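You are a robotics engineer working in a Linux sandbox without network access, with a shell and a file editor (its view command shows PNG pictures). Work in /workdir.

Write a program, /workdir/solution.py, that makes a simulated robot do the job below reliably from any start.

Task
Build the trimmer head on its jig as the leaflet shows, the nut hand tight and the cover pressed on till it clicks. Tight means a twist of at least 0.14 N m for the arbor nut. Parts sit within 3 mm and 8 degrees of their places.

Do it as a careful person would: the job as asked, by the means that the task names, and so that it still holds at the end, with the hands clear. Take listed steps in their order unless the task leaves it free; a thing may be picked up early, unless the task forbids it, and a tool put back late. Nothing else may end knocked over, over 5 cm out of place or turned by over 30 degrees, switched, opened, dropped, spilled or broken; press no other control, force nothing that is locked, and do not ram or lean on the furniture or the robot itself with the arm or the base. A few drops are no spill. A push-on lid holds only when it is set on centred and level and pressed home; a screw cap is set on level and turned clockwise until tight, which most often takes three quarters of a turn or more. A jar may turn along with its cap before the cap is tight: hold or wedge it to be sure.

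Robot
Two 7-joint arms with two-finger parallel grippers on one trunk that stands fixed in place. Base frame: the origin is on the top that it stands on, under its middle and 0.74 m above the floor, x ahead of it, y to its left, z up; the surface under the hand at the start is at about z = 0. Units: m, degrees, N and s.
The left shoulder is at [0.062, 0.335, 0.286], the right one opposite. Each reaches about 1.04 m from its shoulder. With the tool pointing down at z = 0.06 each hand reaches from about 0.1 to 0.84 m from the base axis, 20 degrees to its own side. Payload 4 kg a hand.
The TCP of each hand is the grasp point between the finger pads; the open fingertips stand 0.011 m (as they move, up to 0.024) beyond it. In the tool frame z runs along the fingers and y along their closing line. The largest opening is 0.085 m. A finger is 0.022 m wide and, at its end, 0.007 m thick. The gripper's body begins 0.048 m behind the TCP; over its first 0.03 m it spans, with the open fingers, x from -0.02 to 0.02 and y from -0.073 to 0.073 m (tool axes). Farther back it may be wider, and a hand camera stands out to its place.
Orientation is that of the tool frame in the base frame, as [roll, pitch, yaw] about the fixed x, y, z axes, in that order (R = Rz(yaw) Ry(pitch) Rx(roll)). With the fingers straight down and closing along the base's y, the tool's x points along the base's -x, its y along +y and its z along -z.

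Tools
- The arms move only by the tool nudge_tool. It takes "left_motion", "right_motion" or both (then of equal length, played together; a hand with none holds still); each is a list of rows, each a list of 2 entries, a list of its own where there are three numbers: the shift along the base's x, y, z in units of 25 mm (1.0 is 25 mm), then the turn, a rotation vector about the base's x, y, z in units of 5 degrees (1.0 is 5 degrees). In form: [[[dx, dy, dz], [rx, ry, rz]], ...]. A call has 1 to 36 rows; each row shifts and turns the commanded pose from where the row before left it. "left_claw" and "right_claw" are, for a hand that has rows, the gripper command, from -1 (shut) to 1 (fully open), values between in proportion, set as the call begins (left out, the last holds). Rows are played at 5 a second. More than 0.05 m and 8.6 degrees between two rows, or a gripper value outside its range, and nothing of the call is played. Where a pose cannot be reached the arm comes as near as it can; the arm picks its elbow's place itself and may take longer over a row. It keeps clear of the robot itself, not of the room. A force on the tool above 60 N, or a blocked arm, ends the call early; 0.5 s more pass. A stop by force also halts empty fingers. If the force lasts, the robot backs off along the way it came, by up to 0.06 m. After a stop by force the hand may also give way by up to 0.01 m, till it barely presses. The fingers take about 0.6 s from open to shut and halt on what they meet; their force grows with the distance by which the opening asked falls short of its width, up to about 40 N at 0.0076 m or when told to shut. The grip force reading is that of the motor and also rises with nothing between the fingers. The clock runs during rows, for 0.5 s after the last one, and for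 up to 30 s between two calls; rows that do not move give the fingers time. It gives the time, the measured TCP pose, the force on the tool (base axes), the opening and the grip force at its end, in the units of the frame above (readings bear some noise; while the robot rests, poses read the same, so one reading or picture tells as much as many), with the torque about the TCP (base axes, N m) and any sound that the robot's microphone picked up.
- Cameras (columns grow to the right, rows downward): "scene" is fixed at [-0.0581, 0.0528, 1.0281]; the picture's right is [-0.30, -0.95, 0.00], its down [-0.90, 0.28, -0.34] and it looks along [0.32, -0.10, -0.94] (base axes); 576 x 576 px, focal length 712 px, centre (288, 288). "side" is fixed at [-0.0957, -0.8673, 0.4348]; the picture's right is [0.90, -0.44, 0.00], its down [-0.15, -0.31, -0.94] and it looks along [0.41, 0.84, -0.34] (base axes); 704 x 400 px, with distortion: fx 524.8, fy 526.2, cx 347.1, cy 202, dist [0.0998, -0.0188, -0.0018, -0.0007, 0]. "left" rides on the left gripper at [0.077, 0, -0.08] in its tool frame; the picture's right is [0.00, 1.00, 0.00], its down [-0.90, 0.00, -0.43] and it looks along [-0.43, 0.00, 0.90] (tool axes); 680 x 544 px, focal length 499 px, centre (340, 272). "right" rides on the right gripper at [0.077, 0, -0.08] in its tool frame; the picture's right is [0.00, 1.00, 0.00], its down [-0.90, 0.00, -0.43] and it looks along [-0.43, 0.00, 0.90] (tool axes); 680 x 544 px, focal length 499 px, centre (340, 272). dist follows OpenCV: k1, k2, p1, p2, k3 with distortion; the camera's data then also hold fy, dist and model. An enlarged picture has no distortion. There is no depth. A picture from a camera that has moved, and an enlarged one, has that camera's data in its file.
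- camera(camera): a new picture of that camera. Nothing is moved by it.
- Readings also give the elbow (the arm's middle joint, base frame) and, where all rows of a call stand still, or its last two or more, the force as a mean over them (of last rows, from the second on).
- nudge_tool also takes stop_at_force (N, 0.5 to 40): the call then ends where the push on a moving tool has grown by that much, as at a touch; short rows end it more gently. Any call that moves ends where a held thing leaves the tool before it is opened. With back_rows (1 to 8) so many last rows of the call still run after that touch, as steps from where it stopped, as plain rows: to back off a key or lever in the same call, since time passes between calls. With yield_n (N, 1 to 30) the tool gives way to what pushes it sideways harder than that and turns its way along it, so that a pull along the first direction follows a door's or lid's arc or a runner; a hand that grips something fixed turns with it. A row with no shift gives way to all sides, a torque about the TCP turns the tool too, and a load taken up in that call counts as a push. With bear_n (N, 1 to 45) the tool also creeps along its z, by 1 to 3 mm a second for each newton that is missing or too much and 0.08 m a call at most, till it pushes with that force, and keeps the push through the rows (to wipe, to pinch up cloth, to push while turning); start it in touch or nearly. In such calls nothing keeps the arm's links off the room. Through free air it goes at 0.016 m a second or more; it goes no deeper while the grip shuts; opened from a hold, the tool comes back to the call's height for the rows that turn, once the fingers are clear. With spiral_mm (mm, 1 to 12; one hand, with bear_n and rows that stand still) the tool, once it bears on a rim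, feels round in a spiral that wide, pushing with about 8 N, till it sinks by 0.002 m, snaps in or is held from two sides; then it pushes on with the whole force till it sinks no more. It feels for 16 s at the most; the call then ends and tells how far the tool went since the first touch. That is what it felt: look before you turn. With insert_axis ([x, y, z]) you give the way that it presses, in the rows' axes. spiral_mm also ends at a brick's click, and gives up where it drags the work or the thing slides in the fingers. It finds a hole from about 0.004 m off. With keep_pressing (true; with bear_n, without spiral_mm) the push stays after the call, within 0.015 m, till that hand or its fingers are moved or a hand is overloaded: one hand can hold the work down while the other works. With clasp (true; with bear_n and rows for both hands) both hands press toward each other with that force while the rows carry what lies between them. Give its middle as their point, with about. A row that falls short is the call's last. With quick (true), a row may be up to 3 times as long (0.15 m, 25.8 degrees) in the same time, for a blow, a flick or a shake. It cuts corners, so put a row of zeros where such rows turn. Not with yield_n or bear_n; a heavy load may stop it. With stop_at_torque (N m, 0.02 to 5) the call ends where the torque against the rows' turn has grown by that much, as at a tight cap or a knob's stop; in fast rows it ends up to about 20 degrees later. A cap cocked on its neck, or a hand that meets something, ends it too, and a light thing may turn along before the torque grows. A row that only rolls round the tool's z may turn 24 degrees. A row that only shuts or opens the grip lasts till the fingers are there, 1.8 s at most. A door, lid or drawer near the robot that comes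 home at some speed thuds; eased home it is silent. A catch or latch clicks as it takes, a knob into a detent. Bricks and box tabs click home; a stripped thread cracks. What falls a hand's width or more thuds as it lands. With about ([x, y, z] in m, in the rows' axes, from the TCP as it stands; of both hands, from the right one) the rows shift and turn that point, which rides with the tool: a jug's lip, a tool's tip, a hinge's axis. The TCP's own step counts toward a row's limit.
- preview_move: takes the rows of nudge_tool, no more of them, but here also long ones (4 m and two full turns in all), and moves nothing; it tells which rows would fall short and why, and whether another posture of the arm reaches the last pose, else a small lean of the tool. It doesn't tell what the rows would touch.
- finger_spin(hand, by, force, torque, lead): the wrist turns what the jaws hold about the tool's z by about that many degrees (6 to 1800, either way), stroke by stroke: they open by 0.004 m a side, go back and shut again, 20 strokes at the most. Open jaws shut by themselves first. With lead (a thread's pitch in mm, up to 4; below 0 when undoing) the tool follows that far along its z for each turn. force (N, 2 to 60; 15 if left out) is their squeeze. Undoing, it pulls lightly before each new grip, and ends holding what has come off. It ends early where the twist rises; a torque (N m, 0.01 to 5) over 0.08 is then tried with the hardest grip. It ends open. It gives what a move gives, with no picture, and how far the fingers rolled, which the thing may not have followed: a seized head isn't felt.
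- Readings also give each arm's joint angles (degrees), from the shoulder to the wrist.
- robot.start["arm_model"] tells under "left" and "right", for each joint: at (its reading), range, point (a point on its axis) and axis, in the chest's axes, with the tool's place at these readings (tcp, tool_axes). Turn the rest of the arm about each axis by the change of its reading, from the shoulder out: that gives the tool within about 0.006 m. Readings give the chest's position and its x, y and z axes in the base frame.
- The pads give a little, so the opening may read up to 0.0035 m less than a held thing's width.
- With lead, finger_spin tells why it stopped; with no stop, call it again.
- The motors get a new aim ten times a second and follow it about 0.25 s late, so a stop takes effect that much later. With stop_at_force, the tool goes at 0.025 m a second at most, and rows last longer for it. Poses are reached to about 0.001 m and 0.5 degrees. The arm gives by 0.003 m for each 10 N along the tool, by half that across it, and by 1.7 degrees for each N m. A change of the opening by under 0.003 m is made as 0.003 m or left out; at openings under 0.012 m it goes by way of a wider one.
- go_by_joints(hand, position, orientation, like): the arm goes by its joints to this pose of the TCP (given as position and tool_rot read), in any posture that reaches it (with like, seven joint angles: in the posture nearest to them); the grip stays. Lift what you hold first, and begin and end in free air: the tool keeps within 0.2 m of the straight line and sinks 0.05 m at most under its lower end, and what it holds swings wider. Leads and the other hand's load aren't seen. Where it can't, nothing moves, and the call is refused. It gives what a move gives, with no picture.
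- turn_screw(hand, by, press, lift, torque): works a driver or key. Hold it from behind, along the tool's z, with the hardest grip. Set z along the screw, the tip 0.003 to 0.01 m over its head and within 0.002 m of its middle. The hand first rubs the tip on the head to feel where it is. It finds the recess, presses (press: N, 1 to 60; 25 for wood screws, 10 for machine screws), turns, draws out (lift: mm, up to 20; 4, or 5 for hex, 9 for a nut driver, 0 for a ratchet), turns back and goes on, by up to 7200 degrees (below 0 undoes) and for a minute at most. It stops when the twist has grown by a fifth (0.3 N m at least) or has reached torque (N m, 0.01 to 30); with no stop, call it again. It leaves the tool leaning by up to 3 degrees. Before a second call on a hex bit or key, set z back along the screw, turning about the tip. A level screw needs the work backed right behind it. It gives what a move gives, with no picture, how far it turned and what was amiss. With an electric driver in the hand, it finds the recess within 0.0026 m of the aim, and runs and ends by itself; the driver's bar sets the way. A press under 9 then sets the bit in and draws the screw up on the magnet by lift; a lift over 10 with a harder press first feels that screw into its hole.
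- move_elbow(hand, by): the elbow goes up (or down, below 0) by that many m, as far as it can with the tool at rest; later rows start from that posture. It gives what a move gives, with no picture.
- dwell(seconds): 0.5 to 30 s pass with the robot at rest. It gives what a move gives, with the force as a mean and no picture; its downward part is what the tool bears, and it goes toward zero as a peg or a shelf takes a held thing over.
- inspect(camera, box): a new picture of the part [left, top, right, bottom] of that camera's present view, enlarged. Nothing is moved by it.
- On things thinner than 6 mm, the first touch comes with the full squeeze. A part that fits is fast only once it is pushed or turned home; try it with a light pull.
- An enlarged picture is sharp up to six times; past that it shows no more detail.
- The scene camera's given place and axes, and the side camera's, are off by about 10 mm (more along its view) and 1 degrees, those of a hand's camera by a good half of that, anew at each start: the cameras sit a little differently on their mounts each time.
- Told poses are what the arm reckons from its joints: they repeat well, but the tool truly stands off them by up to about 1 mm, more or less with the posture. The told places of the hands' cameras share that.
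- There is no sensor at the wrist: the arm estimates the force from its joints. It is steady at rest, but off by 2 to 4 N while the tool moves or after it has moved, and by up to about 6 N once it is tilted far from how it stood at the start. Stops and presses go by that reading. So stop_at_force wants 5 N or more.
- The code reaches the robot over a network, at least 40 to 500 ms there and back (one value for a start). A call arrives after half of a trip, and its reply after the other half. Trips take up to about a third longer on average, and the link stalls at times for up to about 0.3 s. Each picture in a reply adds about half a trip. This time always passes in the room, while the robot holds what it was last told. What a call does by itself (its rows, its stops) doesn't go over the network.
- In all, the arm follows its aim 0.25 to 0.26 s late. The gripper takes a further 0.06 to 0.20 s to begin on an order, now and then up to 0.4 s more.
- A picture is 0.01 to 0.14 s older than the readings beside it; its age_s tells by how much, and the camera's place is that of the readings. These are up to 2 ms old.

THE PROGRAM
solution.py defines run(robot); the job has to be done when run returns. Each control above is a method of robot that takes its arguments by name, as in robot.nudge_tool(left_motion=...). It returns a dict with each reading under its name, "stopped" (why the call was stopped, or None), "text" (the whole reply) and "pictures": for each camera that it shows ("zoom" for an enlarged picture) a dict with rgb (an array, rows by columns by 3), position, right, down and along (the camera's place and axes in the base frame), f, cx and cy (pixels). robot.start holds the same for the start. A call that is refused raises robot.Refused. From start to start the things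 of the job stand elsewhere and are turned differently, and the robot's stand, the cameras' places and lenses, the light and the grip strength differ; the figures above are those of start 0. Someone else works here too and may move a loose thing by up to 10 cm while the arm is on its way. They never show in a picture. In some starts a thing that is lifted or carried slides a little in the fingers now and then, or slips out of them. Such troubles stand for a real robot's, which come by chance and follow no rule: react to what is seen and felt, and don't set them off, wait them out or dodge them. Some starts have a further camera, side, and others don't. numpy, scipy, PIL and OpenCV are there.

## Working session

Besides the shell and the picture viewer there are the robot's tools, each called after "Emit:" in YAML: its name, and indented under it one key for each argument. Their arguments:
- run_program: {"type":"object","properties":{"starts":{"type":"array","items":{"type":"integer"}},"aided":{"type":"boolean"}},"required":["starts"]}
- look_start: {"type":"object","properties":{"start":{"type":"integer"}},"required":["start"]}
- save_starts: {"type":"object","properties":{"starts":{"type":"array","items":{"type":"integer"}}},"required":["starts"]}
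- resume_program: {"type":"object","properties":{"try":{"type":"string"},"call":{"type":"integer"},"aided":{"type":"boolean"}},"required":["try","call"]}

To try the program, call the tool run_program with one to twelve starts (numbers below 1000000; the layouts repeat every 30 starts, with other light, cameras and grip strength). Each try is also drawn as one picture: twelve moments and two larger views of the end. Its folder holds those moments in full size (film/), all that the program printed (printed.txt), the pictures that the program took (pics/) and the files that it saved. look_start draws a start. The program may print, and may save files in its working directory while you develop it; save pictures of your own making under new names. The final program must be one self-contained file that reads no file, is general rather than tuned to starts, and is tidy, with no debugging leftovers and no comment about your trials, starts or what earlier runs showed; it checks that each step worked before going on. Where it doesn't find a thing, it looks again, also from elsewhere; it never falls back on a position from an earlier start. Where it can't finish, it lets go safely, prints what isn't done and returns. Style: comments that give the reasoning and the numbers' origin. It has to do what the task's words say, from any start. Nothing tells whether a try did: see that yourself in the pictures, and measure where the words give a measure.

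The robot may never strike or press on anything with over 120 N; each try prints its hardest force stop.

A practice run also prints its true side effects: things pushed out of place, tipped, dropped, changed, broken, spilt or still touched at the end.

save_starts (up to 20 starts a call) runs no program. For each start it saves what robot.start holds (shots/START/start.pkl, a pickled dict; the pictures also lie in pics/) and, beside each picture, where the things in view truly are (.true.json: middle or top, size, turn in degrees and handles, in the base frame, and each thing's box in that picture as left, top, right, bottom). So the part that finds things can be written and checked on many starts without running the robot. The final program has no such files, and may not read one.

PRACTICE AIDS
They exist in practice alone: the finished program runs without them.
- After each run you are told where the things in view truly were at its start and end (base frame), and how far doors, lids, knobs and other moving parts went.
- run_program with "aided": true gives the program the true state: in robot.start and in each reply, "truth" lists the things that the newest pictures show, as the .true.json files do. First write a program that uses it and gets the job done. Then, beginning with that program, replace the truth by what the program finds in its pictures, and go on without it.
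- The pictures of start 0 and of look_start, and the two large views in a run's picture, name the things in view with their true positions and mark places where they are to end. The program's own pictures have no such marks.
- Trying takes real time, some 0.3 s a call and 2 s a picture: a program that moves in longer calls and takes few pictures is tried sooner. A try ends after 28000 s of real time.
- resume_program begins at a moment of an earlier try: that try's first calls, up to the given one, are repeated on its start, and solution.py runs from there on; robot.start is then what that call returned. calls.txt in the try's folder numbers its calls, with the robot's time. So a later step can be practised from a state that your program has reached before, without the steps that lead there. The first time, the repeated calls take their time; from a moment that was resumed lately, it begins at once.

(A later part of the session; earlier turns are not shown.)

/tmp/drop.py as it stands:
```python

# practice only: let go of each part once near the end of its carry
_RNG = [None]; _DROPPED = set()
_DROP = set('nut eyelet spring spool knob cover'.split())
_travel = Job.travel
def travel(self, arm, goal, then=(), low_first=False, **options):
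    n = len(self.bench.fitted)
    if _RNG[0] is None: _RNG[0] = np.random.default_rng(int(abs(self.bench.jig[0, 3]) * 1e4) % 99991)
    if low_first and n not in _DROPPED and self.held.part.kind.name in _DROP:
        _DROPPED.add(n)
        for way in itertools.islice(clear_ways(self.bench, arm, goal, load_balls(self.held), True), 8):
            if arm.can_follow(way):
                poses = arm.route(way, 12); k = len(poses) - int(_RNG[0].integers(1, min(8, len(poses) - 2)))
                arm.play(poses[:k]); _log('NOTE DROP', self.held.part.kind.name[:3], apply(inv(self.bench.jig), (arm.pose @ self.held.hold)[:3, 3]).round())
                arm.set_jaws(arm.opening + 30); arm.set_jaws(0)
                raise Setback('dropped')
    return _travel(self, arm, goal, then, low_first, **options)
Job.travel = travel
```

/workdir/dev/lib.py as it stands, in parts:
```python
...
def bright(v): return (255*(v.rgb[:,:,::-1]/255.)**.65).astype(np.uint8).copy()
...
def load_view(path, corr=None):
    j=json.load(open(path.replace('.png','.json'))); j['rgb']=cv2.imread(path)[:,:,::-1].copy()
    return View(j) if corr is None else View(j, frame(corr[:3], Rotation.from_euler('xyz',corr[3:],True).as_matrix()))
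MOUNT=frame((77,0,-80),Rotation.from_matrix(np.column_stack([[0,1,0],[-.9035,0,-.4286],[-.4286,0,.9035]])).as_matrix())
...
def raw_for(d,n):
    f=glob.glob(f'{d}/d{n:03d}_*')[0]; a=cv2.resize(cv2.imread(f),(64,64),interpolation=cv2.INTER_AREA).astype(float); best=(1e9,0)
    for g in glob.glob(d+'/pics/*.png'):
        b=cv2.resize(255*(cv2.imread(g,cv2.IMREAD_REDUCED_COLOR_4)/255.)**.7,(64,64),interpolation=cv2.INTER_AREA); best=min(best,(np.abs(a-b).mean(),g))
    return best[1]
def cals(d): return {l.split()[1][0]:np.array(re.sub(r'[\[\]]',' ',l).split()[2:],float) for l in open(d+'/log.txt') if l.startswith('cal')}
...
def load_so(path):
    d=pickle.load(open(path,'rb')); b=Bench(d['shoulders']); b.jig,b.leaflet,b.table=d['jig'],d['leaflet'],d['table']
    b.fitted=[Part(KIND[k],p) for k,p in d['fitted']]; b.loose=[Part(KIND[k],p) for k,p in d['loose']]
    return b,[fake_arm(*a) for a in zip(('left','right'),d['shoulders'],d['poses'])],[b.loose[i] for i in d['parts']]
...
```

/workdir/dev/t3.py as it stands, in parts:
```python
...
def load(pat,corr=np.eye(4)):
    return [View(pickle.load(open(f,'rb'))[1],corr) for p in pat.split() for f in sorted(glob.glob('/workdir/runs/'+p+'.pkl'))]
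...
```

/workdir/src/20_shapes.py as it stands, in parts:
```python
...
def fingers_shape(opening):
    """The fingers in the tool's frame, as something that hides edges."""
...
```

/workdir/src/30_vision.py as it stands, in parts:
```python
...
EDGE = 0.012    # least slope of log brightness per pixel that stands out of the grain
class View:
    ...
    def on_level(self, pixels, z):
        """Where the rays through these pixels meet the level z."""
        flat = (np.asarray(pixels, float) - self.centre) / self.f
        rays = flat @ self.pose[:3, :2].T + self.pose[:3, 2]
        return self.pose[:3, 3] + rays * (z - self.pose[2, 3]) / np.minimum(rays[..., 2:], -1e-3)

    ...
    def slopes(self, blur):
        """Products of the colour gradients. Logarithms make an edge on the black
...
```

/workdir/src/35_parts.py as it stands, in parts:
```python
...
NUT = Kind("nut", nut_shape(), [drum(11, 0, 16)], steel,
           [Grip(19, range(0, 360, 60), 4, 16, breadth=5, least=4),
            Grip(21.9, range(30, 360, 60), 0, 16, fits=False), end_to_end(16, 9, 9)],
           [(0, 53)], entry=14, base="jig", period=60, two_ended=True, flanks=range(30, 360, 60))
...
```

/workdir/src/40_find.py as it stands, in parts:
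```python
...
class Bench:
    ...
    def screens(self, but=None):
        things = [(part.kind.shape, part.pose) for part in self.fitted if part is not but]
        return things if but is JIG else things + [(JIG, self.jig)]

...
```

```bash
cd /workdir && cat src/70_job.py
```

```text
# ---------------------------------------------------------------------------
# The job.
# ---------------------------------------------------------------------------

TOUCH = 6.0         # N; the force reading is off by up to 4 N while the arm moves
THREAD = 7.3        # the nut drops over the stud to this far above its seat
PITCH = 1.25        # M10 fine thread
GRIP_SLACK = 3.5    # the opening may read this much off a held part's width
TUMBLED_PROOF = 0.65    # support; of thousands of poses, one gets 0.6 by chance
LIFT = 45.0         # enough to pass over any loose part, seen or not
TIGHT = 0.25        # N m; the 0.14 asked for, and 0.1 for the error of the arm's estimate


class Job:
    def __init__(self, robot):
        self.robot = robot
        self.arms = [Arm(robot, "left"), Arm(robot, "right")]
        self.bench = Bench([arm.shoulder for arm in self.arms])
        self.scene_correction = np.eye(4)
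        self.arm = None         # the one that is at work; the other is parked
        self.held = None        # the Grasp of what it holds
        self.lost_at = []       # where the part that is due went missing, if it did

    # Moving about

    def park(self, arm, drawn_in=False):
        """Ahead of its own shoulder, and higher than the leaflet."""
        pose = tool_pose(arm.shoulder * [1, 0.95, 1] + ([240, 0, 220] if drawn_in else [440, 0, 155]), 0)
        if norm(arm.pose[:3, 3] - pose[:3, 3]) < 10:
            return
        if self.bench.leaflet is None:
            arm.move(at_height(arm.pose, 340), at_height(pose, 340), pose)
        elif not self.travel(arm, pose):
            raise Setback(f"the {arm.name} arm has no clear way back")
        arm.unwind()

    def switch_to(self, arm):
        for other in self.arms:
            if other is not arm:
                self.park(other)
        self.arm = arm

    def travel(self, arm, goal, then=(), low_first=False, **options):
        """Go to a pose by a clear way, provided that the arm can follow on through then."""
        balls = load_balls(self.held) if self.held else hand_balls(arm.opening, 0)
        for way in clear_ways(self.bench, arm, goal, balls, low_first):
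            if arm.can_follow([*way, *then]):
                arm.move(*way, step=25 if self.held else 45, **options)
                return True
        return False

    # Looking

    def scene_views(self):
        """Two views, as the arms hide other places when drawn in. That comes first if the camera
        hangs ahead of the robot."""
        ahead = self.robot.start["pictures"]["scene"]["position"][0] > 0.2
        for drawn_in in (ahead, not ahead):
            for arm in sorted(self.arms, key=lambda arm: arm is not self.arm):
                self.park(arm, drawn_in)
            yield View(self.robot.camera(camera="scene")["pictures"]["scene"],
                       self.scene_correction, partial(self.robot.inspect, camera="scene"))

    def circle(self, point, distance, spacing=25):
        """Aim a hand camera at a point from one side after another, spacing degrees apart and the
        easiest and clearest first. Yields the arm each time."""
        about = point + np.array(rectangle(-6, 6, 6, 0))

        def effort(option):
            arm, pose = option
            eye = (pose @ arm.mount)[:3, 3]
            in_sight, aslant = self.bench.unhidden(eye, about).mean(), norm(unit(eye - point)[:2])
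            return arm.strain(pose) - 40 * in_sight + 20 * aslant - 10 * (arm is self.arm)

        sides = []
        for arm, pose in sorted(((arm, backed(tool_pose(point, heading, lean), distance))
                                 for arm in self.arms for heading in range(0, 360, 30)
                                 for lean in (20, 0, -20)), key=effort):
            side = unit((pose @ arm.mount)[:3, 3] - point)
            room = room_along(self.bench.obstacles(), [pose], hand_balls(OPEN, 0)).min()
            if (room > 12 and np.isfinite(arm.strain(pose))
                    and all(side @ other < np.cos(np.radians(spacing)) for other in sides)):
                self.switch_to(arm)
                if self.travel(arm, pose, **arm.claw(OPEN)):
                    sides.append(side)
                    yield arm

    def views_of(self, points, distance, count=1):
        for point in points:
            for arm in itertools.islice(self.circle(np.array(point, float), distance, 45), count):
                yield arm.look()

    def get_bearings(self):
        """Find jig, leaflet and parts, and bring all cameras into line on the jig."""
        bench, scenes = self.bench, []
        ahead = itertools.product((350, 600), (0, 250, -250), [0])
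        for view in itertools.chain(self.scene_views(), self.views_of(ahead, 370)):
            scenes += [view] if self.arm is None else []
            bench.jig = first_seen = find_jig(view)
            if bench.jig is not None:
                break
        else:
            raise Setback("the jig is nowhere to be seen")
        bench.leaflet = find_leaflet(scenes[-1], bench.jig)
        for arm in self.arms:
            self.calibrate(arm)
        if view in scenes:
            error = frame((bench.jig - first_seen)[:3, 3])
            self.scene_correction = inv(view.told) @ error @ view.told
            bench.leaflet = error @ bench.leaflet
        for view in self.scene_views():
            bench.scan(view)
            if len(bench.loose) == len(STEPS):
                break
        bench.table = [bench.jig[:3, 3], *apply(bench.leaflet, LEAFLET_CORNERS[:2]),
                       *(part.pose[:3, 3] for part in bench.loose)]

    def calibrate(self, arm):
        """See the jig from all sides, and solve for its pose together with the camera's true
        place on the hand, which is told some 5 mm and 0.6 degrees off."""
        self.switch_to(arm)
        jig, sightings = self.bench.jig, []
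        middle = jig[:3, 3] + [0, 0, 20]
        for heading, lean, distance in ((-120, 0, 120), (-40, 15, 110), (40, -15, 170),
                                        (120, 0, 120), (80, 10, 140), (0, 0, 160)):
            pose = backed(tool_pose(middle, arm.outward(jig) + heading, lean), distance)
            if len(sightings) < 4 and self.travel(arm, pose):
                view = arm.look_at(middle, 100)
                guesses = [varied(jig, np.array([0, 0, z, 0, 0, yaw]))
                           for z in (-6, 0, 6) for yaw in range(-6, 7, 2)]
                seen, support = best_fit(view, JIG, guesses, 40, [4, 4, 6, 1, 1, 3])
                if support > 0.55:
                    sightings.append((view, seen))
        if len(sightings) < 3:
            raise Setback(f"the {arm.name} camera doesn't make out the jig")

        marks = [*rectangle(-65, 65, 65, 10), (0, 0, 67)]
        spread = np.array([6, 6, 6, 1, 1, 1, 30, 30, 10])

        def unpack(x):
            return varied(np.eye(4), x[:6]), jig @ upright(x[6], x[7], 0, x[8])

        def misses(x):
            correction, pose = unpack(x)
            return np.append([apply(view.told @ correction @ inv(view.pose) @ seen, marks)
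                              - apply(pose, marks) for view, seen in sightings], 0.3 * x / spread)

        def arrange(x):
            correction, pose = unpack(rough + x)
            return [(view, view.told @ correction, JIG, pose) for view, _ in sightings]

        rough = least_squares(misses, np.zeros(9)).x
        arm.correction, self.bench.jig = unpack(rough + adjust(arrange, spread, 1.0))

    def close_up(self, kind, pose, margin):
        view = self.arm.look_at(apply(pose, kind.shape.middle), 1.2 * kind.shape.radius + margin)
        view.screens += self.bench.screens()
        return view

    def examine(self, kind, point):
        """The part of this kind that lies at a point, any way up; None if there is none."""
        shape, views = kind.shape, []
        for arm in itertools.islice(self.circle(point, 55 + 1.5 * shape.radius), 2):
            views.append(arm.look_at(point, 1.6 * shape.radius + 14))
            views[-1].screens += self.bench.screens()
        for pose, support in find_tumbled(views, kind, point) if len(views) == 2 else ():
            if support > TUMBLED_PROOF and self.bench.could_rest(placed(kind, pose)):
                return placed(kind, pose)
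        return None

    def search(self, kind):
        """The loose parts of a kind. One that is missing is sought where it was lost, from the
        scene camera, all round the head, under which it may lie, and then all over the table."""
        bench, tried = self.bench, []

        def missing():
            return sum(part.kind is kind for part in bench.loose) < bench.still_to_fit(kind)

        around = [(x, y, 0) for y in (0, 280, -280) for x in (-150, 60, -330)]
        views = itertools.chain(self.views_of(self.lost_at, 170, count=2), self.scene_views(),
                                self.views_of(apply(bench.jig, [(0, 0, 30)]), 150, count=6),
                                self.views_of(apply(bench.jig, around), 220, count=2))
        while missing():
            view = next(views, None)
            if view is None:
                self.lost_at = self.lost_at or [bench.jig[:3, 3]]
                raise Setback(f"the {kind.name} is nowhere to be seen")
            bench.scan(view)
            # What hasn't been lost, only not seen yet, is at first expected to stand.
            for point in itertools.islice(bench.traces(view, kind), 3 if self.lost_at else 0):
                if missing() and all(norm(point - other) > 10 for other in tried):
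                    tried.append(point)
                    bench.loose += filter(None, [self.examine(kind, point)])
        return [part for part in bench.loose if part.kind is kind]

    def lose_track(self, part):
        self.bench.loose.remove(part)
        self.lost_at = [middle_of(part)]

    # Taking

    def stand_off(self, parts):
        """Bring a hand in line with the best grasp of one of the parts, STAND_OFF short of it."""
        def tool(grasp):
            return grasp.tool_for(grasp.part.pose)

        def effort(grasp):
            return grasp.cost + min(6, apart(tool(grasp), grasp.arm.pose) / 20
                                    + norm(turn_between(tool(grasp), grasp.arm.pose)) / 20)

        for to_fit in (True, False):
            options = [grasp for part in parts
                       for grasp in grasps(self.bench, self.arms, part, to_fit)]
            for _ in range(min(len(options), 20)):
                grasp = options.pop(int(np.argmin([effort(option) for option in options])))
                self.switch_to(grasp.arm)
                if self.travel(self.arm, backed(tool(grasp), STAND_OFF), then=[tool(grasp)],
                               **self.arm.claw(grasp.opening)):
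                    return grasp
                for other in options:   # what is much like it will hardly do better
                    if other.arm is self.arm and norm(turn_between(tool(other), tool(grasp))) < 35:
                        other.cost += 15
        self.lose_track(parts[0])       # it may have been mistaken, so look again
        raise Setback(f"no hand can get at the {parts[0].kind.name}")

    def approach(self, kind):
        """Stand off a part of this kind until a look from there finds it where the grasp was
        planned for, as someone may have moved it or its neighbours."""
        for _ in range(8):
            parts = self.search(kind)
            # One that has tumbled comes first: it may lie in the way of its twin.
            grasp = self.stand_off([part for part in parts if not on_its_foot(part.pose)] or parts)
            found = self.bench.scan(self.arm.look(), grasp.part)
            if grasp.part in self.bench.loose:      # not replaced by a new sighting
                self.lose_track(grasp.part)
            for seen in found:
                if seen.kind is kind and (moved := carried_over(self.bench, grasp, seen)):
                    return moved
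        raise Setback(f"the {kind.name} is never where it was last seen")

    def take(self, kind):
        grasp = self.approach(kind)
        arm, shape, pose = grasp.arm, kind.shape, grasp.part.pose
        self.lose_track(grasp.part)
        # A last look with the fingertips 6 mm short of the part.
        short = np.clip(finger_tip(grasp.grip.width) - apply(grasp.hold, shape.hull)[:, 2].min() + 6,
                        10, STAND_OFF)
        if arm.feel(backed(grasp.tool_for(pose), short), 2 * TOUCH, 5):
            raise Setback(f"the hand met something on its way to the {kind.name}")
        view = self.close_up(kind, pose, 10)
        pose, support = best_fit(view, shape, [pose], 5, at_rest(view, kind, pose))
        if support < kind.proof or apart(pose, grasp.part.pose) > 3.5:
            raise Setback(f"the {kind.name} is no longer under the hand")
        tool = grasp.tool_for(pose)
        arm.settle(backed(tool, short), 1.0)
        if not arm.feel(tool, TOUCH + 3, 5):
            arm.settle(tool, 0.8)
        elif norm((tool - arm.pose)[:3, 3]) > 2:
            raise Setback(f"the hand met something on its way down to the {kind.name}")
        arm.set_jaws(0)
        if abs(arm.opening - grasp.grip.width) > GRIP_SLACK:
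            raise Setback(f"the fingers shut to {arm.opening:.0f} mm, which isn't the {kind.name}")
        grasp.hold = inv(arm.pose) @ pose
        self.held = grasp
        # Straight up unless that is blocked; the way that the hand came in is known to be free.
        ways = [[raised(arm.pose, LIFT)], [raised(backed(arm.pose, 3), 5), backed(arm.pose, 80)]]
        rooms = [room_along(self.bench.obstacles(), arm.route(way, 10)[2:], load_balls(grasp)).min()
                 for way in ways]
        arm.move(*ways[int(rooms[0] < min(rooms[1], 3))], step=10)

    def holds(self):
        return self.held and abs(self.arm.opening - self.held.grip.width) < GRIP_SLACK

    def look_at_load(self):
        """Measure how the part sits in the fingers; it may have slid or swung between the pads.
        Gives the view, or None if the part can't be made out."""
        grasp, arm = self.held, self.arm
        kind = grasp.part.kind
        if not self.holds():
            raise Setback(f"the {kind.name} has left the fingers")
        view = self.close_up(kind, arm.pose @ grasp.hold, 14)
        hold, support = find_hold(view.within(view.told @ inv(arm.mount)), kind, grasp.hold)
        if support < kind.proof:
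            return None
        grasp.hold = hold
        return view

    def let_go(self):
        """Open, and back off in one long row, which also takes up any push that was on."""
        self.held = None
        self.arm.set_jaws(self.arm.opening + 10)
        self.arm.play([self.arm.pose, backed(self.arm.pose, 44)])

    def set_aside(self):
        """Set the held part down on open table, as near to upright as the grasp allows."""
        grasp, arm = self.held, self.arm
        self.look_at_load()
        for pose in itertools.islice(parking_spots(self.bench, grasp), 0, 60, 4):
            tool = grasp.tool_for(pose)
            if self.travel(arm, raised(tool, LIFT), then=[tool, backed(tool, 44)]):
                break
        else:
            raise Setback(f"there is no free spot for the {grasp.part.kind.name}")
        doubt = 4 if self.look_at_load() else 15
        arm.move(raised(grasp.tool_for(pose), doubt + 2), step=15)
        arm.feel(raised(grasp.tool_for(pose), -doubt / 3), TOUCH, 2)
        self.let_go()
        part = placed(grasp.part.kind, pose)
        self.bench.loose.append(part)
        if not on_its_foot(part.pose):      # it may roll
            self.lose_track(part)

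    # Fitting

    def line_up(self, seat):
        """Measure the held part and what it goes onto from one spot, so that the arm's own
        errors cancel. Gives the seat as the arm reckons it there."""
        bench, kind = self.bench, self.held.part.kind
        views = [self.look_at_load(), self.arm.look()]
        if not views[0]:
            raise Setback(f"the {kind.name} can't be made out between the fingers")
        base = next((part for part in bench.fitted if part.kind.name == kind.base), None)
        shape, guess = (base.kind.shape, base.pose) if base else (JIG, bench.jig)
        for view in views:
            view.screens = [view.screens[0], (kind.shape, self.arm.pose @ self.held.hold),
                            *bench.screens(but=base or JIG)]
        seen, support = refine(views, shape, guess, [1, 1, 1, 0, 0, kind.keyed], 1.5)
        if support < 0.4:
            seen = guess
        yaw = wrap(yaw_of(seen) - yaw_of(bench.jig), 180) if kind.keyed else 0
        return upright(*seen[:2, 3], 0, yaw_of(bench.jig) + yaw) @ inv(bench.jig) @ seat

    def fit(self):
        grasp, arm = self.held, self.arm
        kind = grasp.part.kind
        self.look_at_load()
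        seats = [seat @ upright(0, 0, 0, yaw) for seat in self.bench.free_seats(kind)
                 for yaw in range(0, 360, 180 if kind.keyed else 15)]
        seats.sort(key=lambda seat: arm.strain(grasp.tool_for(seat)) + apart(seat, arm.pose) / 50
                   + norm(turn_between(arm.pose, grasp.tool_for(seat))) / 20)
        for nominal in seats[:8]:
            goal = grasp.tool_for(nominal)
            if self.travel(arm, raised(goal, kind.entry + 14), then=[goal], low_first=True):
                break
        else:
            raise Setback(f"there is no clear way to the jig with the {kind.name}")
        for _ in range(3):
            seat = self.line_up(nominal)
            arm.settle(raised(grasp.tool_for(seat), kind.entry + 3), 0.55)
            if self.screw_on(seat) if kind is NUT else self.push_home(seat):
                break
            arm.move(raised(arm.pose, 30))
            arm.move(raised(grasp.tool_for(seat), kind.entry + 14))
        else:
            raise Setback(f"the {kind.name} doesn't go home")
        self.let_go()
        self.check_seated(kind, seat)

    def gap_to(self, seat):
        return (self.arm.pose @ self.held.hold)[2, 3] - seat[2, 3]

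    def lower(self, seat, free_to):
        """Lower the part till it is free_to above its seat, feeling round for the way in if it
        stands on an edge sooner. True if it got there."""
        arm, kind = self.arm, self.held.part.kind
        arm.feel(raised(self.held.tool_for(seat), -1), TOUCH, 2)
        if self.gap_to(seat) > free_to + 1.5:
            arm.stay(3, bear_n=10, spiral_mm=3, insert_axis=[0, 0, -1])
        if not self.holds():
            raise Setback(f"the {kind.name} has left the fingers")
        return self.gap_to(seat) < free_to + 2

    def push_home(self, seat):
        """Push no harder than it takes: the cover till it clicks, the rest down to the seat."""
        arm, kind = self.arm, self.held.part.kind
        arm.heard = ""
        if not self.lower(seat, kind.snug):
            return False
        for force in (12, 25, 35, 45):
            arm.stay(7, bear_n=force)
            if kind is COVER:
                if "snap" in arm.heard or "click" in arm.heard:
                    return True
            elif force >= kind.press and self.gap_to(seat) < 1.5:
                return True
        return False

    def screw_on(self, seat):
        arm = self.arm
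        if not self.lower(seat, THREAD):
            return False
        # The wrist spins about the tool's axis, so that has to be the stud's.
        centred = tool_pose(seat[:3, 3] + [0, 0, THREAD + 5 + finger_tip(self.held.grip.width)],
                            swing_and_heading(arm.pose)[1])
        if apart(arm.pose, centred) > 1.5 or norm(turn_between(arm.pose, centred)) > 2 or (
                arm.pose[2, 3] > centred[2, 3] + 2):
            arm.set_jaws(self.held.grip.width + 8)
            arm.settle(centred, 0.7)
        for _ in range(4):
            arm.take(self.robot.finger_spin(hand=arm.name, by=1800, lead=PITCH, torque=TIGHT))
            if "torque" in (arm.reply["stopped"] or ""):
                return True
        raise Setback("the nut turns but doesn't get tight")

    def check_seated(self, kind, seat):
        """Look at the part in the head, and from two more sides if that leaves a doubt."""
        def seated(pose):
            return norm((pose - seat)[:3, 3]) < 2.5 and tilt_of(pose) < 6

        view = self.close_up(kind, seat, 10)
        pose, support = best_fit(view, kind.shape, [seat] if kind.keyed else spins(kind, seat), 3,
                                 [1, 1, 1, 2, 2, 5 if kind.period else 0])
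        if support < kind.proof or not seated(pose):
            part = self.examine(kind, apply(seat, kind.shape.middle))
            if not part or not seated(part.pose):
                raise Setback(f"the {kind.name} isn't seen in its seat")
            pose = part.pose
        self.bench.fitted.append(Part(kind, upright(*pose[:2, 3], seat[2, 3], yaw_of(pose))))
        self.lost_at = []

    def add(self, kind):
        for _ in range(4):
            self.take(kind)
            if self.held.fits:
                self.fit()
                return
            self.set_aside()
        raise Setback(f"the {kind.name} can't be gripped the way it goes in")

    def recover(self):
        """Empty the hand after a setback. A part that left it is first sought below it."""
        if self.holds():
            self.set_aside()
            return
        if self.held:
            self.lost_at = [(*self.arm.pose[:2, 3], 20)]
        self.let_go()

    def build(self):
        self.get_bearings()
        for kind in STEPS:
            for _ in range(4):
                try:
                    self.add(kind)
                    break
                except Setback as setback:
                    print(f"Trying again: {setback}.")
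                    self.recover()
            else:
                raise Setback(f"the {kind.name} couldn't be fitted")


def run(robot):
    job = Job(robot)
    try:
        job.build()
    except Setback as setback:
        left = ", ".join(kind.name for kind in STEPS[len(job.bench.fitted):])
        print(f"Stopped, as {setback}. Not fitted: {left}.")
    else:
        job.park(job.arm)
        print("The trimmer head is built.")
```

```bash
cd /workdir && cat build.sh drop.sh dev/drop.py dev/debug.py dev/lib.py dev/sm.py dev/ed.py; cat /tmp/t.py
```

```text
#!/bin/sh
cd /workdir; if [ "$1" = final ]; then cat src/*.py > solution.py; else cat src/*.py dev/debug.py $1 > solution.py; fi; python3 -m py_compile solution.py
#!/bin/sh
cd /workdir; sed "s/DROPKINDS/'$*'.split()/" dev/drop.py > /tmp/drop.py; ./build.sh /tmp/drop.py

# practice only: let go of each part once near the end of its carry
_RNG = [None]; _DROPPED = set()
_DROP = set(DROPKINDS)
_travel = Job.travel
def travel(self, arm, goal, then=(), low_first=False, **options):
    n = len(self.bench.fitted)
    if _RNG[0] is None: _RNG[0] = np.random.default_rng(int(abs(self.bench.jig[0, 3]) * 1e4) % 99991)
    if low_first and n not in _DROPPED and self.held.part.kind.name in _DROP:
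        _DROPPED.add(n)
        for way in itertools.islice(clear_ways(self.bench, arm, goal, load_balls(self.held), True), 8):
            if arm.can_follow(way):
                poses = arm.route(way, 12); k = len(poses) - int(_RNG[0].integers(1, min(8, len(poses) - 2)))
                arm.play(poses[:k]); _log('NOTE DROP', self.held.part.kind.name[:3], apply(inv(self.bench.jig), (arm.pose @ self.held.hold)[:3, 3]).round())
                arm.set_jaws(arm.opening + 30); arm.set_jaws(0)
                raise Setback('dropped')
    return _travel(self, arm, goal, then, low_first, **options)
Job.travel = travel


# ---- development only ----
import time as _time, traceback as _tb
np.set_printoptions(precision=1, suppress=True, linewidth=200)
_N = [0]; _JOB = [None]
def _log(*a):
    with open('log.txt', 'a') as f: print(' '.join(' '.join(str(x) for x in a).split()), file=f)
def _P6(p): return np.r_[p[:3, 3], Rotation.from_matrix(p[:3, :3]).as_euler('ZYX', True)[::-1]] if tilt_of(p) < 80 or tilt_of(p) > 100 else np.r_[p[:3,3], p[:3,2], p[2,:2]]
def _name(sh): return next((k.name for k in STEPS if k.shape is sh), 'jig')
def _draw(v, items, name):
    im = (255 * (v.rgb[:, :, ::-1] / 255.) ** .7).astype(np.uint8).copy()
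    for sh, pose in items:
        P, _, Q, d = v.match(sh, pose, 3); px = v.project(apply(pose, P))
        for p, dd in zip(px, d): cv2.circle(im, tuple(int(round(a * 16)) for a in p), 18, (0, 255, 0) if dd < 2 else (0, 0, 255), -1, cv2.LINE_AA, 4)
    _N[0] += 1; cv2.imwrite(f'd{_N[0]:03d}_{name}.jpg', im); return f'#{_N[0]}'
def _caller(n=3): return _tb.extract_stack()[-n].name
_best_fit = best_fit
def best_fit(view, shape, poses, *a, **k):
    p, s = _best_fit(view, shape, poses, *a, **k); c = _caller()
    if c not in ('identify', 'find_jig', 'calibrate'): _log('  fit', c, _name(shape), _P6(p), f'{s:.2f}', _draw(view, [(shape, p)], c + '_' + _name(shape)))
    elif c == 'calibrate' and s < .65: _log('  fit', c, f'{s:.2f}', _draw(view, [(shape, p)], c))
    return p, s
_identify = identify; _ID = []
def identify(view, kind, guess):
    p, s = _identify(view, kind, guess); _ID.append(f'{kind.name[:3]}{"F" * bool(tilt_of(p) > 40)}({p[0,3]:.0f},{p[1,3]:.0f}){s:.2f}') if s > .4 else 0; return p, s
_scan = Bench.scan
def scan(self, view, *a, **k):
    _ID.clear(); t = _time.process_time(); f = _scan(self, view, *a, **k)
    _log('  scan', *_ID, '->', [p.kind.name[:3] for p in f], f'{_time.process_time() - t:.1f}s', _draw(view, [(p.kind.shape, p.pose) for p in f], 'scan')); return f
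Bench.scan = scan
_take = Arm.take
def take(self, reply):
    _take(self, reply)
    st = [f.name for f in _tb.extract_stack() if f.name not in ('take', 'play', 'wrapped')][-2:]
    extra = {k[:22]: str(v)[:150] for k, v in reply.items() if not k.startswith(('left', 'right', 'chest', 'stopped in', 'arm_model')) and k not in ('text', 'pictures', 'truth', 'time_s') and v}
    if 'changed by as much' in extra.get('stopped', ''): extra['stopped'] = 'touch'
    if 'out of reach' in reply['text']: extra['reach'] = [l[:200] for l in reply['text'].split('\n') if 'out of reach' in l]
    _log('.', self.name[0], reply['time_s'], '/'.join(st), self.pose[:3, 3], 'h%.0f t%.0f' % (swing_and_heading(self.pose)[1], 180 - tilt_of(self.pose)), 'F', self.force.round(), f'w{self.opening:.1f}', extra or '')
Arm.take = take
_cf = Arm.can_follow
def can_follow(self, poses):
    pm = self.robot.preview_move; out = []
    class R:
        Refused = self.robot.Refused
        def preview_move(s, **k): r = pm(**k); out.append(r['text']); return r
    rb, self.robot = self.robot, R()
    try: ok = _cf(self, poses)
    finally: self.robot = rb
    if not ok: _log('  no way', self.name[0], len(poses), poses[-1][:3, 3].round(), 'h%.0f t%.0f' % (swing_and_heading(poses[-1])[1], 180 - tilt_of(poses[-1])), (out or ['refused'])[0][:230])
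    return ok
Arm.can_follow = can_follow
def _after(name, f):
    g = getattr(Job, name)
    def wrapped(self, *a, **k):
        try: r = g(self, *a, **k)
        except Setback as e: _log('SETBACK', name, e); raise
        f(self, r, *a); return r
    setattr(Job, name, wrapped)
_after('calibrate', lambda j, r, arm: _log('cal', arm.name, _P6(arm.correction), _P6(j.bench.jig)))
_after('stand_off', lambda j, r, parts: _log('grasp', r.part.kind.name, r.arm.name, f'cost {r.cost:.0f} open {r.opening:.0f} width {r.grip.width}', 'fits' * bool(r.fits), r.hold[:3, 3]))
_find_hold = find_hold
def find_hold(view, kind, hold):
    h, s = _find_hold(view, kind, hold); _log('  load', _P6(frame(axes=DOWN) @ h), f'{s:.2f}', _draw(view, [(kind.shape, h)], 'load')); return h, s
_find_tumbled = find_tumbled
def find_tumbled(views, kind, point):
    import pickle
    t = _time.process_time(); f = _find_tumbled(views, kind, point); t = _time.process_time() - t
    if f:
        ids = [_draw(v, [(kind.shape, f[0][0])], 'examine_' + kind.name) for v in views]
        _log('  examine', kind.name, point, '->', apply(f[0][0], kind.shape.middle), 'tilt %.0f' % tilt_of(f[0][0]), f'{t:.0f}s', f'{f[0][1]:.2f}', *ids)
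        b = _JOB[0].bench
        pickle.dump(dict(kind=kind.name, point=point, jig=b.jig, fitted=[(p.kind.name, p.pose) for p in b.fitted], views=[(v.rgb, v.f, v.centre, v.pose, v.screens[0][1]) for v in views]), open(f'ex{_N[0]:03d}.pkl', 'wb'))
    return f
_init = Job.__init__
def init(self, robot): _init(self, robot); _JOB[0] = self
Job.__init__ = init
_so = Job.stand_off
def stand_off(self, parts):
    import pickle; b = self.bench
    pickle.dump(dict(jig=b.jig, leaflet=b.leaflet, table=b.table, fitted=[(p.kind.name, p.pose) for p in b.fitted], loose=[(p.kind.name, p.pose) for p in b.loose], parts=[b.loose.index(p) for p in parts], shoulders=[a.shoulder for a in self.arms], poses=[a.pose for a in self.arms]), open(f'so{_N[0]:03d}.pkl', 'wb'))
    return _so(self, parts)
Job.stand_off = stand_off
_after('line_up', lambda j, r, seat: _log('  seat', _P6(inv(seat) @ r)))
_after('lower', lambda j, r, seat, f: _log('  lowered', r, f'gap {j.gap_to(seat):.1f}', (j.arm.pose @ j.held.hold)[:2, 3] - seat[:2, 3]))
_after('add', lambda j, r, kind: _log('FITTED', kind.name))
import pickle,glob,sys,json,time,os
for f in sorted(glob.glob('/workdir/src/*.py')): exec(compile(open(f).read(),f,'exec'))
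np.set_printoptions(precision=2,suppress=True,linewidth=200)
TRUTH={int(k):v for k,v in json.load(open('/workdir/truth30.json')).items()}
def bright(v): return (255*(v.rgb[:,:,::-1]/255.)**.65).astype(np.uint8).copy()
def draw(v,items,name=None):
    im=bright(v)
    for sh,pose in items:
        P,N,Q,d=v.match(sh,pose,3); px=v.project(apply(pose,P))
        for p,dd in zip(px,d): cv2.circle(im,tuple(int(round(a*16)) for a in p),18,(0,255,0) if dd<1.5 else (0,0,255),-1,cv2.LINE_AA,4)
    if name: cv2.imwrite(f'/workdir/pics/{name}.png',im)
    return im
def load_view(path, corr=None):
    j=json.load(open(path.replace('.png','.json'))); j['rgb']=cv2.imread(path)[:,:,::-1].copy()
    return View(j) if corr is None else View(j, frame(corr[:3], Rotation.from_euler('xyz',corr[3:],True).as_matrix()))
MOUNT=frame((77,0,-80),Rotation.from_matrix(np.column_stack([[0,1,0],[-.9035,0,-.4286],[-.4286,0,.9035]])).as_matrix())
import re
def raw_for(d,n):
    f=glob.glob(f'{d}/d{n:03d}_*')[0]; a=cv2.resize(cv2.imread(f),(64,64),interpolation=cv2.INTER_AREA).astype(float); best=(1e9,0)
    for g in glob.glob(d+'/pics/*.png'):
        b=cv2.resize(255*(cv2.imread(g,cv2.IMREAD_REDUCED_COLOR_4)/255.)**.7,(64,64),interpolation=cv2.INTER_AREA); best=min(best,(np.abs(a-b).mean(),g))
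    return best[1]
def cals(d): return {l.split()[1][0]:np.array(re.sub(r'[\[\]]',' ',l).split()[2:],float) for l in open(d+'/log.txt') if l.startswith('cal')}
def P6(p): return np.r_[p[:3, 3], Rotation.from_matrix(p[:3, :3]).as_euler('xyz', True)]
def fromP6(c): return frame(c[:3], Rotation.from_euler('xyz',c[3:],True).as_matrix())
KIND={k.name:k for k in STEPS}
def fake_arm(name,shoulder,pose):
    a=Arm.__new__(Arm); a.name,a.shoulder,a.pose,a.mount=name,shoulder,pose,MOUNT; return a
def load_so(path):
    d=pickle.load(open(path,'rb')); b=Bench(d['shoulders']); b.jig,b.leaflet,b.table=d['jig'],d['leaflet'],d['table']
    b.fitted=[Part(KIND[k],p) for k,p in d['fitted']]; b.loose=[Part(KIND[k],p) for k,p in d['loose']]
    return b,[fake_arm(*a) for a in zip(('left','right'),d['shoulders'],d['poses'])],[b.loose[i] for i in d['parts']]
def load_ex(path):
    d=pickle.load(open(path,'rb')); vs=[]
    for rgb,f,c,pose,tool in d['views']:
        v=View(dict(rgb=rgb,f=f,cx=c[0]+.5,cy=c[1]+.5,position=pose[:3,3]/1000,right=pose[:3,0],down=pose[:3,1],along=pose[:3,2]))
        v.screens=[(fingers_shape(85),tool)]+[(KIND[k].shape,p) for k,p in d['fitted']]+[(JIG,d['jig'])]; vs.append(v)
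    return vs,KIND[d['kind']],d['point'],d
import sys,glob,re
for a in sys.argv[1:]:
  for d in sorted(glob.glob(f'/workdir/runs/{a}*')):
    try: L=open(d+'/log.txt').read().split('\n')
    except OSError: continue
    out=[]; cur=''
    for i,l in enumerate(L):
        w=l.split()
        if not w: continue
        if w[0]=='grasp': cur+=f' {w[1][:3]}:{w[2][0]}{w[4]}'
        elif w[0]=='lowered': cur+=f' g{w[3]}' + ('' if w[1]=='True' else '!')
        elif 'lower/stay' in l: cur+=' SP'
        elif w[0]=='no': cur+='~'
        elif w[0]=='fit' and w[1]=='check_seated': cur+=' c'+w[-2].lstrip('0')
        elif w[0]=='load' and float(w[-2])<.65: cur+=' L'+w[-2][1:]
        elif w[0]=='examine': cur+=f' x{w[-5]}/{w[-3][1:]}'
        elif w[0]=='FITTED': cur+=' |'
        elif w[0]=='NOTE': cur+=f' <{i+1}:'+' '.join(w[1:])+'>'
        elif w[0]=='SETBACK' and not L[i-1].startswith('SETBACK'): cur+=f' [{i+1}:'+' '.join(w[2:])[:70]+']'
        m=re.search(r"'heard': '([^']*)'",l)
        if m: cur+=f' *{m.group(1)}*'
    print(d.split('/')[-1],cur)
def sub(p, *pairs):
    p='/workdir/'+p; s=open(p).read()
    for a,b in zip(pairs[::2],pairs[1::2]):
        assert s.count(a)==1, (s.count(a), a)
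        s=s.replace(a,b)
    open(p,'w').write(s)
def between(p, a, b, new):
    p='/workdir/'+p; s=open(p).read(); assert s.count(a)==1,(s.count(a),a); i=s.index(a); j=s.index(b,i+1) if b else len(s)
    open(p,'w').write(s[:i]+new+s[j:])
exec(open('dev/lib.py').read())
ims=[]
for d,so,ns,truth in (('runs/029_start22',None,(10,17),(293,-17,57)),('runs/029_start16',None,(11,18),(355,0,68))):
  b,arms,parts=load_so(sorted(glob.glob(d+'/so*.pkl'))[1]); b.loose=[p for p in b.loose if p.kind is not NUT]
  for n in ns:
    v=load_view(raw_for(d,n),cals(d)['r'][:6]); v.screens=[(fingers_shape(85),v.told@inv(MOUNT))]+b.screens()
    print(d,n,glob.glob(f'{d}/d{n:03d}*'),[tuple(p.round().astype(int).tolist()) for p in b.traces(v,NUT)][:8],truth)
    m=b.unexplained(v,NUT); ims+=[cv2.cvtColor((255*m).astype(np.uint8),cv2.COLOR_GRAY2BGR)]
cv2.imwrite('pics/b.png',cv2.resize(np.hstack(ims),None,fx=.6,fy=.6,interpolation=cv2.INTER_AREA))
```

```bash
cd /workdir && cat > /tmp/t.py <<'E'
exec(open('dev/lib.py').read())
ims=[];ims2=[]
cache={}
if os.path.exists('/tmp/raw.pkl'): cache=pickle.load(open('/tmp/raw.pkl','rb'))
for d,so,ns,truth in (('runs/029_start22',None,(10,17),(293,-17,57)),('runs/029_start16',None,(11,),(355,0,68))):
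  b,arms,parts=load_so(sorted(glob.glob(d+'/so*.pkl'))[1]); b.loose=[p for p in b.loose if p.kind is not NUT]
  for n in ns:
    if (d,n) not in cache: cache[d,n]=raw_for(d,n)
    v=load_view(cache[d,n],cals(d)['r'][:6]); v.screens=[(fingers_shape(85),v.told@inv(MOUNT))]+b.screens()
    pixels=np.dstack(np.meshgrid(*map(np.arange, v.rgb.shape[1::-1])))
    R=np.array([norm((v.on_level(pixels,z)-b.jig[:3,3])[...,:2],axis=-1) for z in (49,57,69,81)])
    floor=(R.max(0)<44)&(R[:3].min(0)>15)
    e=np.sqrt(norm(v.slopes(1.5),axis=-1)); m=np.clip(e/EDGE/2-.5,0,1)*(.25+.75*floor)
    ims+=[bright(v)];ims2+=[cv2.cvtColor((255*m).astype(np.uint8),cv2.COLOR_GRAY2BGR)]
pickle.dump(cache,open('/tmp/raw.pkl','wb'))
cv2.imwrite('pics/b.png',cv2.resize(np.vstack([np.hstack(ims),np.hstack(ims2)]),None,fx=.7,fy=.7,interpolation=cv2.INTER_AREA))
E
python3 /tmp/t.py
```

```text
(no output)
```

View /workdir/pics/b.png

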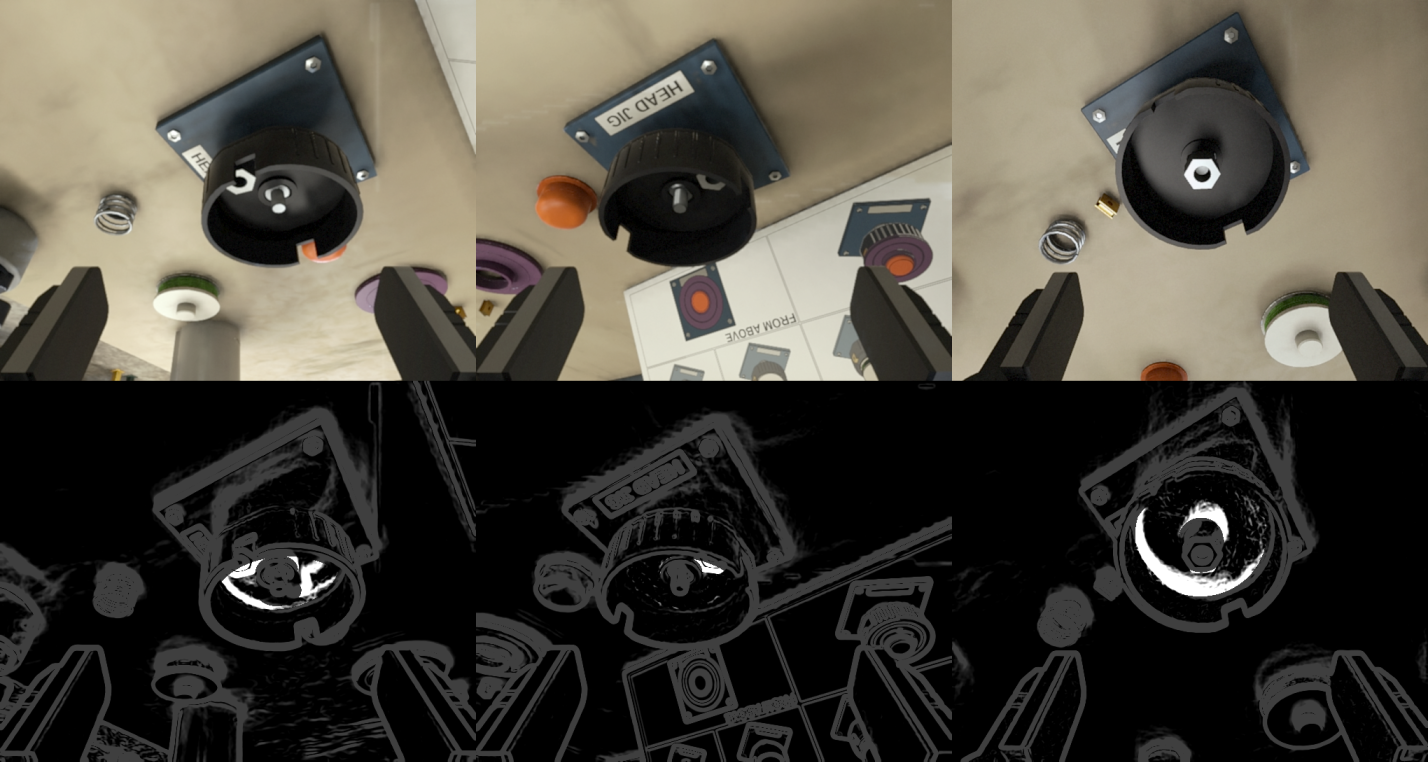

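```bash
cd /workdir && python3 dev/sm.py 024 025 026 027 028 029 | sed -E 's/ g-?[0-9.]+//g; s/ c\.[0-9]+//g' | cut -c1-520
```

```text
024_start0  hou:r0 | nut:r23 | eye:r0 | [100:the eyelet is nowhere to be seen] [120:the eyelet is nowhere to be seen] [140:the eyelet is nowhere to be seen] [160:the eyelet is nowhere to be seen]
024_start10  [11:the right camera doesn't make out the jig]
024_start11  [34:the housing is nowhere to be seen] [54:the housing is nowhere to be seen] [74:the housing is nowhere to be seen] [94:the housing is nowhere to be seen]
024_start4  hou:r0 | nut:l0 SP c1.00 | eye:l14 | eye:l123 eye:l0 | spr:r105 spr:r1 | spo:l0 SP | kno:l0 | cov:r12 *snap* |
024_start6  hou:l0 | nut:l127 nut:r129 [49:no hand can get at the nut] [53:no hand can get at the nut] [57:no hand can get at the nut] [61:no hand can get at the nut]
024_start7  hou:r0 | [40:no hand can get at the nut] [44:no hand can get at the nut] [48:no hand can get at the nut] [52:no hand can get at the nut]
024_start8  hou:r0 | nut:r0 | eye:r0 L.57 | eye:r132 eye:r1 [118:the right arm didn't get there: stopped in row 4 (right hand): the hel] eye:r300 eye:r300 eye:r300 eye:r300 [189:the eyelet can't be gripped the way it goes in] eye:r300 eye:r300 eye:r300 eye:r300 [258:the eyelet can't be gripped the way it goes in] eye:r300 eye:r300 eye:r300 eye:r300 [322:the eyelet can't be gripped the way it goes in]
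024_start9  hou:l0 | nut:r0 | eye:l0 | eye:l0 | spr:r0 | spo:l0 | kno:l0 | cov:r0 *snap* |
025_start0  hou:r0 | nut:r28 | eye:r0 |~~~~~~~~~~~~~~~~ eye:l118 eye:l2 | spr:r106 spr:r1~~~~ | spo:l0 |~~~~~~~~ kno:l6 | cov:r13 *snap* |
025_start10  hou:l119 [29:the housing can't be made out between the fingers]
025_start11  hou:l1 | nut:r0 [51:the right arm didn't get there: stopped in row 7 (right hand): the hel] nut:r0 SP | eye:l0 | eye:l100 eye:l1 | spr:r0 | spo:r0 | kno:l0 [194:the left arm didn't get there: stopped in row 8 (left hand): the held ] [209:the knob is nowhere to be seen] [224:the knob is nowhere to be seen] [239:the knob is nowhere to be seen]
025_start12  hou:r1 | [41:no hand can get at the nut] nut:l0 c1.00 | eye:l1 | eye:l113 eye:l1 | spr:r107~~~~~~~~~~~~~~~~~~~~~~~~~~~~~~~~~~~~~~~~~~~~~~~~~~~~~~~~~~~~~~~~~~~~~ spr:r111~~~~~~~~~~~~~~~~~~~~~~~~~~~~~~~~~~~~~~~~~~~~~~~~~~~~~~~~~~~~~~~~~~~~ spr:r111~~~~~~~~~~~~~~~~~~~~~~~~~~~~~~~~~~~~~~~~~~~~~~~~~~~~~~~~~~~~~~~~~~~~ spr:r111 [408:the spring can't be gripped the way it goes in]~~~~~~~~~~~~~~~~~~~~~~~~~~~~~~~~~~~~~~~~~~~~~~~~~~~~~~~~~~~~~~~~~~~~~~~~~~~~ spr:r111~~~~~~~~~~~~~~~~~~~~~~~~~~~~~~~~~~~~~~~~~~~~~~
025_start13  hou:r1 | nut:l3 | eye:r0 [75:the right arm didn't get there: stopped in row 13 (right hand): the he] eye:l1 SP | eye:l124 eye:l100 eye:l122 eye:l1 | spr:r0 [153:the spring is no longer under the hand] spr:r0 spr:r0 | spo:l0 | kno:l0 | cov:r0 *snap* |
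025_start6  hou:l0 | nut:l0 | eye:l8 | eye:l115 eye:l2 | spr:l0 SP | spo:l0 | kno:r22 SP | cov:r0 *snap* |
025_start7  hou:r0 | nut:l106 nut:l0 c1.00 | eye:r0 [89:the right arm didn't get there: stopped in row 7 (right hand): the hel] eye:l105 eye:l8 | [147:the eyelet is nowhere to be seen]~~~~~~~~~~~~~~~~~~~~~~~~ [190:the eyelet is nowhere to be seen]~~~~~~~~~~~~~~~~~~~~~~~~ [233:the eyelet is nowhere to be seen]
025_start8  hou:r0 SP | nut:r0 nut:r117 nut:r1 | eye:r0 | eye:r132 eye:r1 | spr:r7 | spo:l0 | kno:l0 *thud* [188:the left arm didn't get there: stopped in row 13 (left hand): the held] [199:the knob is nowhere to be seen] [210:the knob is nowhere to be seen] [221:the knob is nowhere to be seen]
026_start16 ~~~~~~~~~~~~~~~~~~~~~~~~~~~~~~~~~~~~~~~~ [46:the left camera doesn't make out the jig]
026_start17 
026_start22 ~~~~~~~~~
026_start25 
027_start16 
028_start16  x69/.44 x95/.45 x91/.35 x99/.55 [34:no hand can get at the housing] x98/.58 [42:no hand can get at the housing] x96/.60 [50:no hand can get at the housing] x117/.56 [58:no hand can get at the housing]
028_start17  hou:r4 | nut:l7 <51:DROP nut [ 1. 0. 90.]> [54:dropped] x100/.44 x84/.56 x70/.56 x109/.60 x101/.32 x89/.47 x0/.92 nut:r23 x92/.38 x93/.50 x1/.92 nut:r8 c1.00 | eye:l8 <131:DROP eye [-40. 77. 76.]> [134:dropped] x1/.70 eye:l10 SP | eye:r108 eye:r8 <193:DROP eye [-0. 48. 96.]> [196:dropped]~ x37/.45 x2/.82 eye:r25 x180/.97 eye:r23 x72/.21 x180/.97 eye:r23 x179/.89 eye:r24 x0/.77 eye:r23 x9/.65 x180/.83 eye:r23 x71/.24 x1/.90 eye:r23 x179/.93 eye:r24 [269:the eyelet is never where it was last seen] x1/.88
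029_start16  hou:r4 SP | nut:r7 <62:DROP nut [ -0. -1. 121.]> [65:dropped] x57/.47 x95/.46 x102/.32 x95/.46 x98/.34 x0/.95 nut:r22 c1.00 | eye:r7 <126:DROP eye [13. 63. 95.]> *thud* [129:dropped] x179/.73 eye:r118 eye:r8 | eye:l106 eye:l7 <206:DROP eye [-29. -76. 95.]> *thud* [209:dropped] x90/.87~~~~~~ [223:the left arm has no clear way back] eye:r164 [232:the right arm didn't get there: stopped in row 2 (right hand): the for] x89/.76 eye:r167 [244:the right arm didn't get there: stopped in row 2 (right hand): the
029_start22  hou:l4 SP | nut:r20 <56:DROP nut [-12. 33. 121.]> [59:dropped] x81/.57 x37/.43 x43/.41 x44/.37 x63/.35~ x42/.00 x52/.30~~ [92:the right arm has no clear way back] x48/.15 x38/.47 x42/.41 x45/.42 x65/.35 x78/.33 x88/.38 x42/.00~~~~ [130:the right arm has no clear way back] x63/.36 x45/.36 x38/.47 x45/.42 x30/.26 x82/.58~ x42/.00 x50/.27~~ [166:the right arm has no clear way back]
029_start25  hou:r5 | nut:r7 <51:DROP nut [-0. -0. 90.]> [54:dropped] x103/.37 x1/.74 nut:r8 | eye:l7 <103:DROP eye [ 30. -88. 85.]> [106:dropped] x90/.75 eye:l208 x90/.83 eye:l208 x90/.90 eye:l207 x90/.89 eye:l208 x90/.89 eye:l208 x90/.89 eye:l208 x90/.90 eye:l208 x90/.91 eye:l208 [173:the eyelet is never where it was last seen] x90/.90 eye:l208 x90/.81 eye:l208 x90/.89 eye:l208 x90/.84 eye:l208 x90/.80 eye:l209 x90/.80 eye:l208 x90/.87 eye:l208 x90/.84 eye:l208 [240:the eyelet is never where it was last seen] x90
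```

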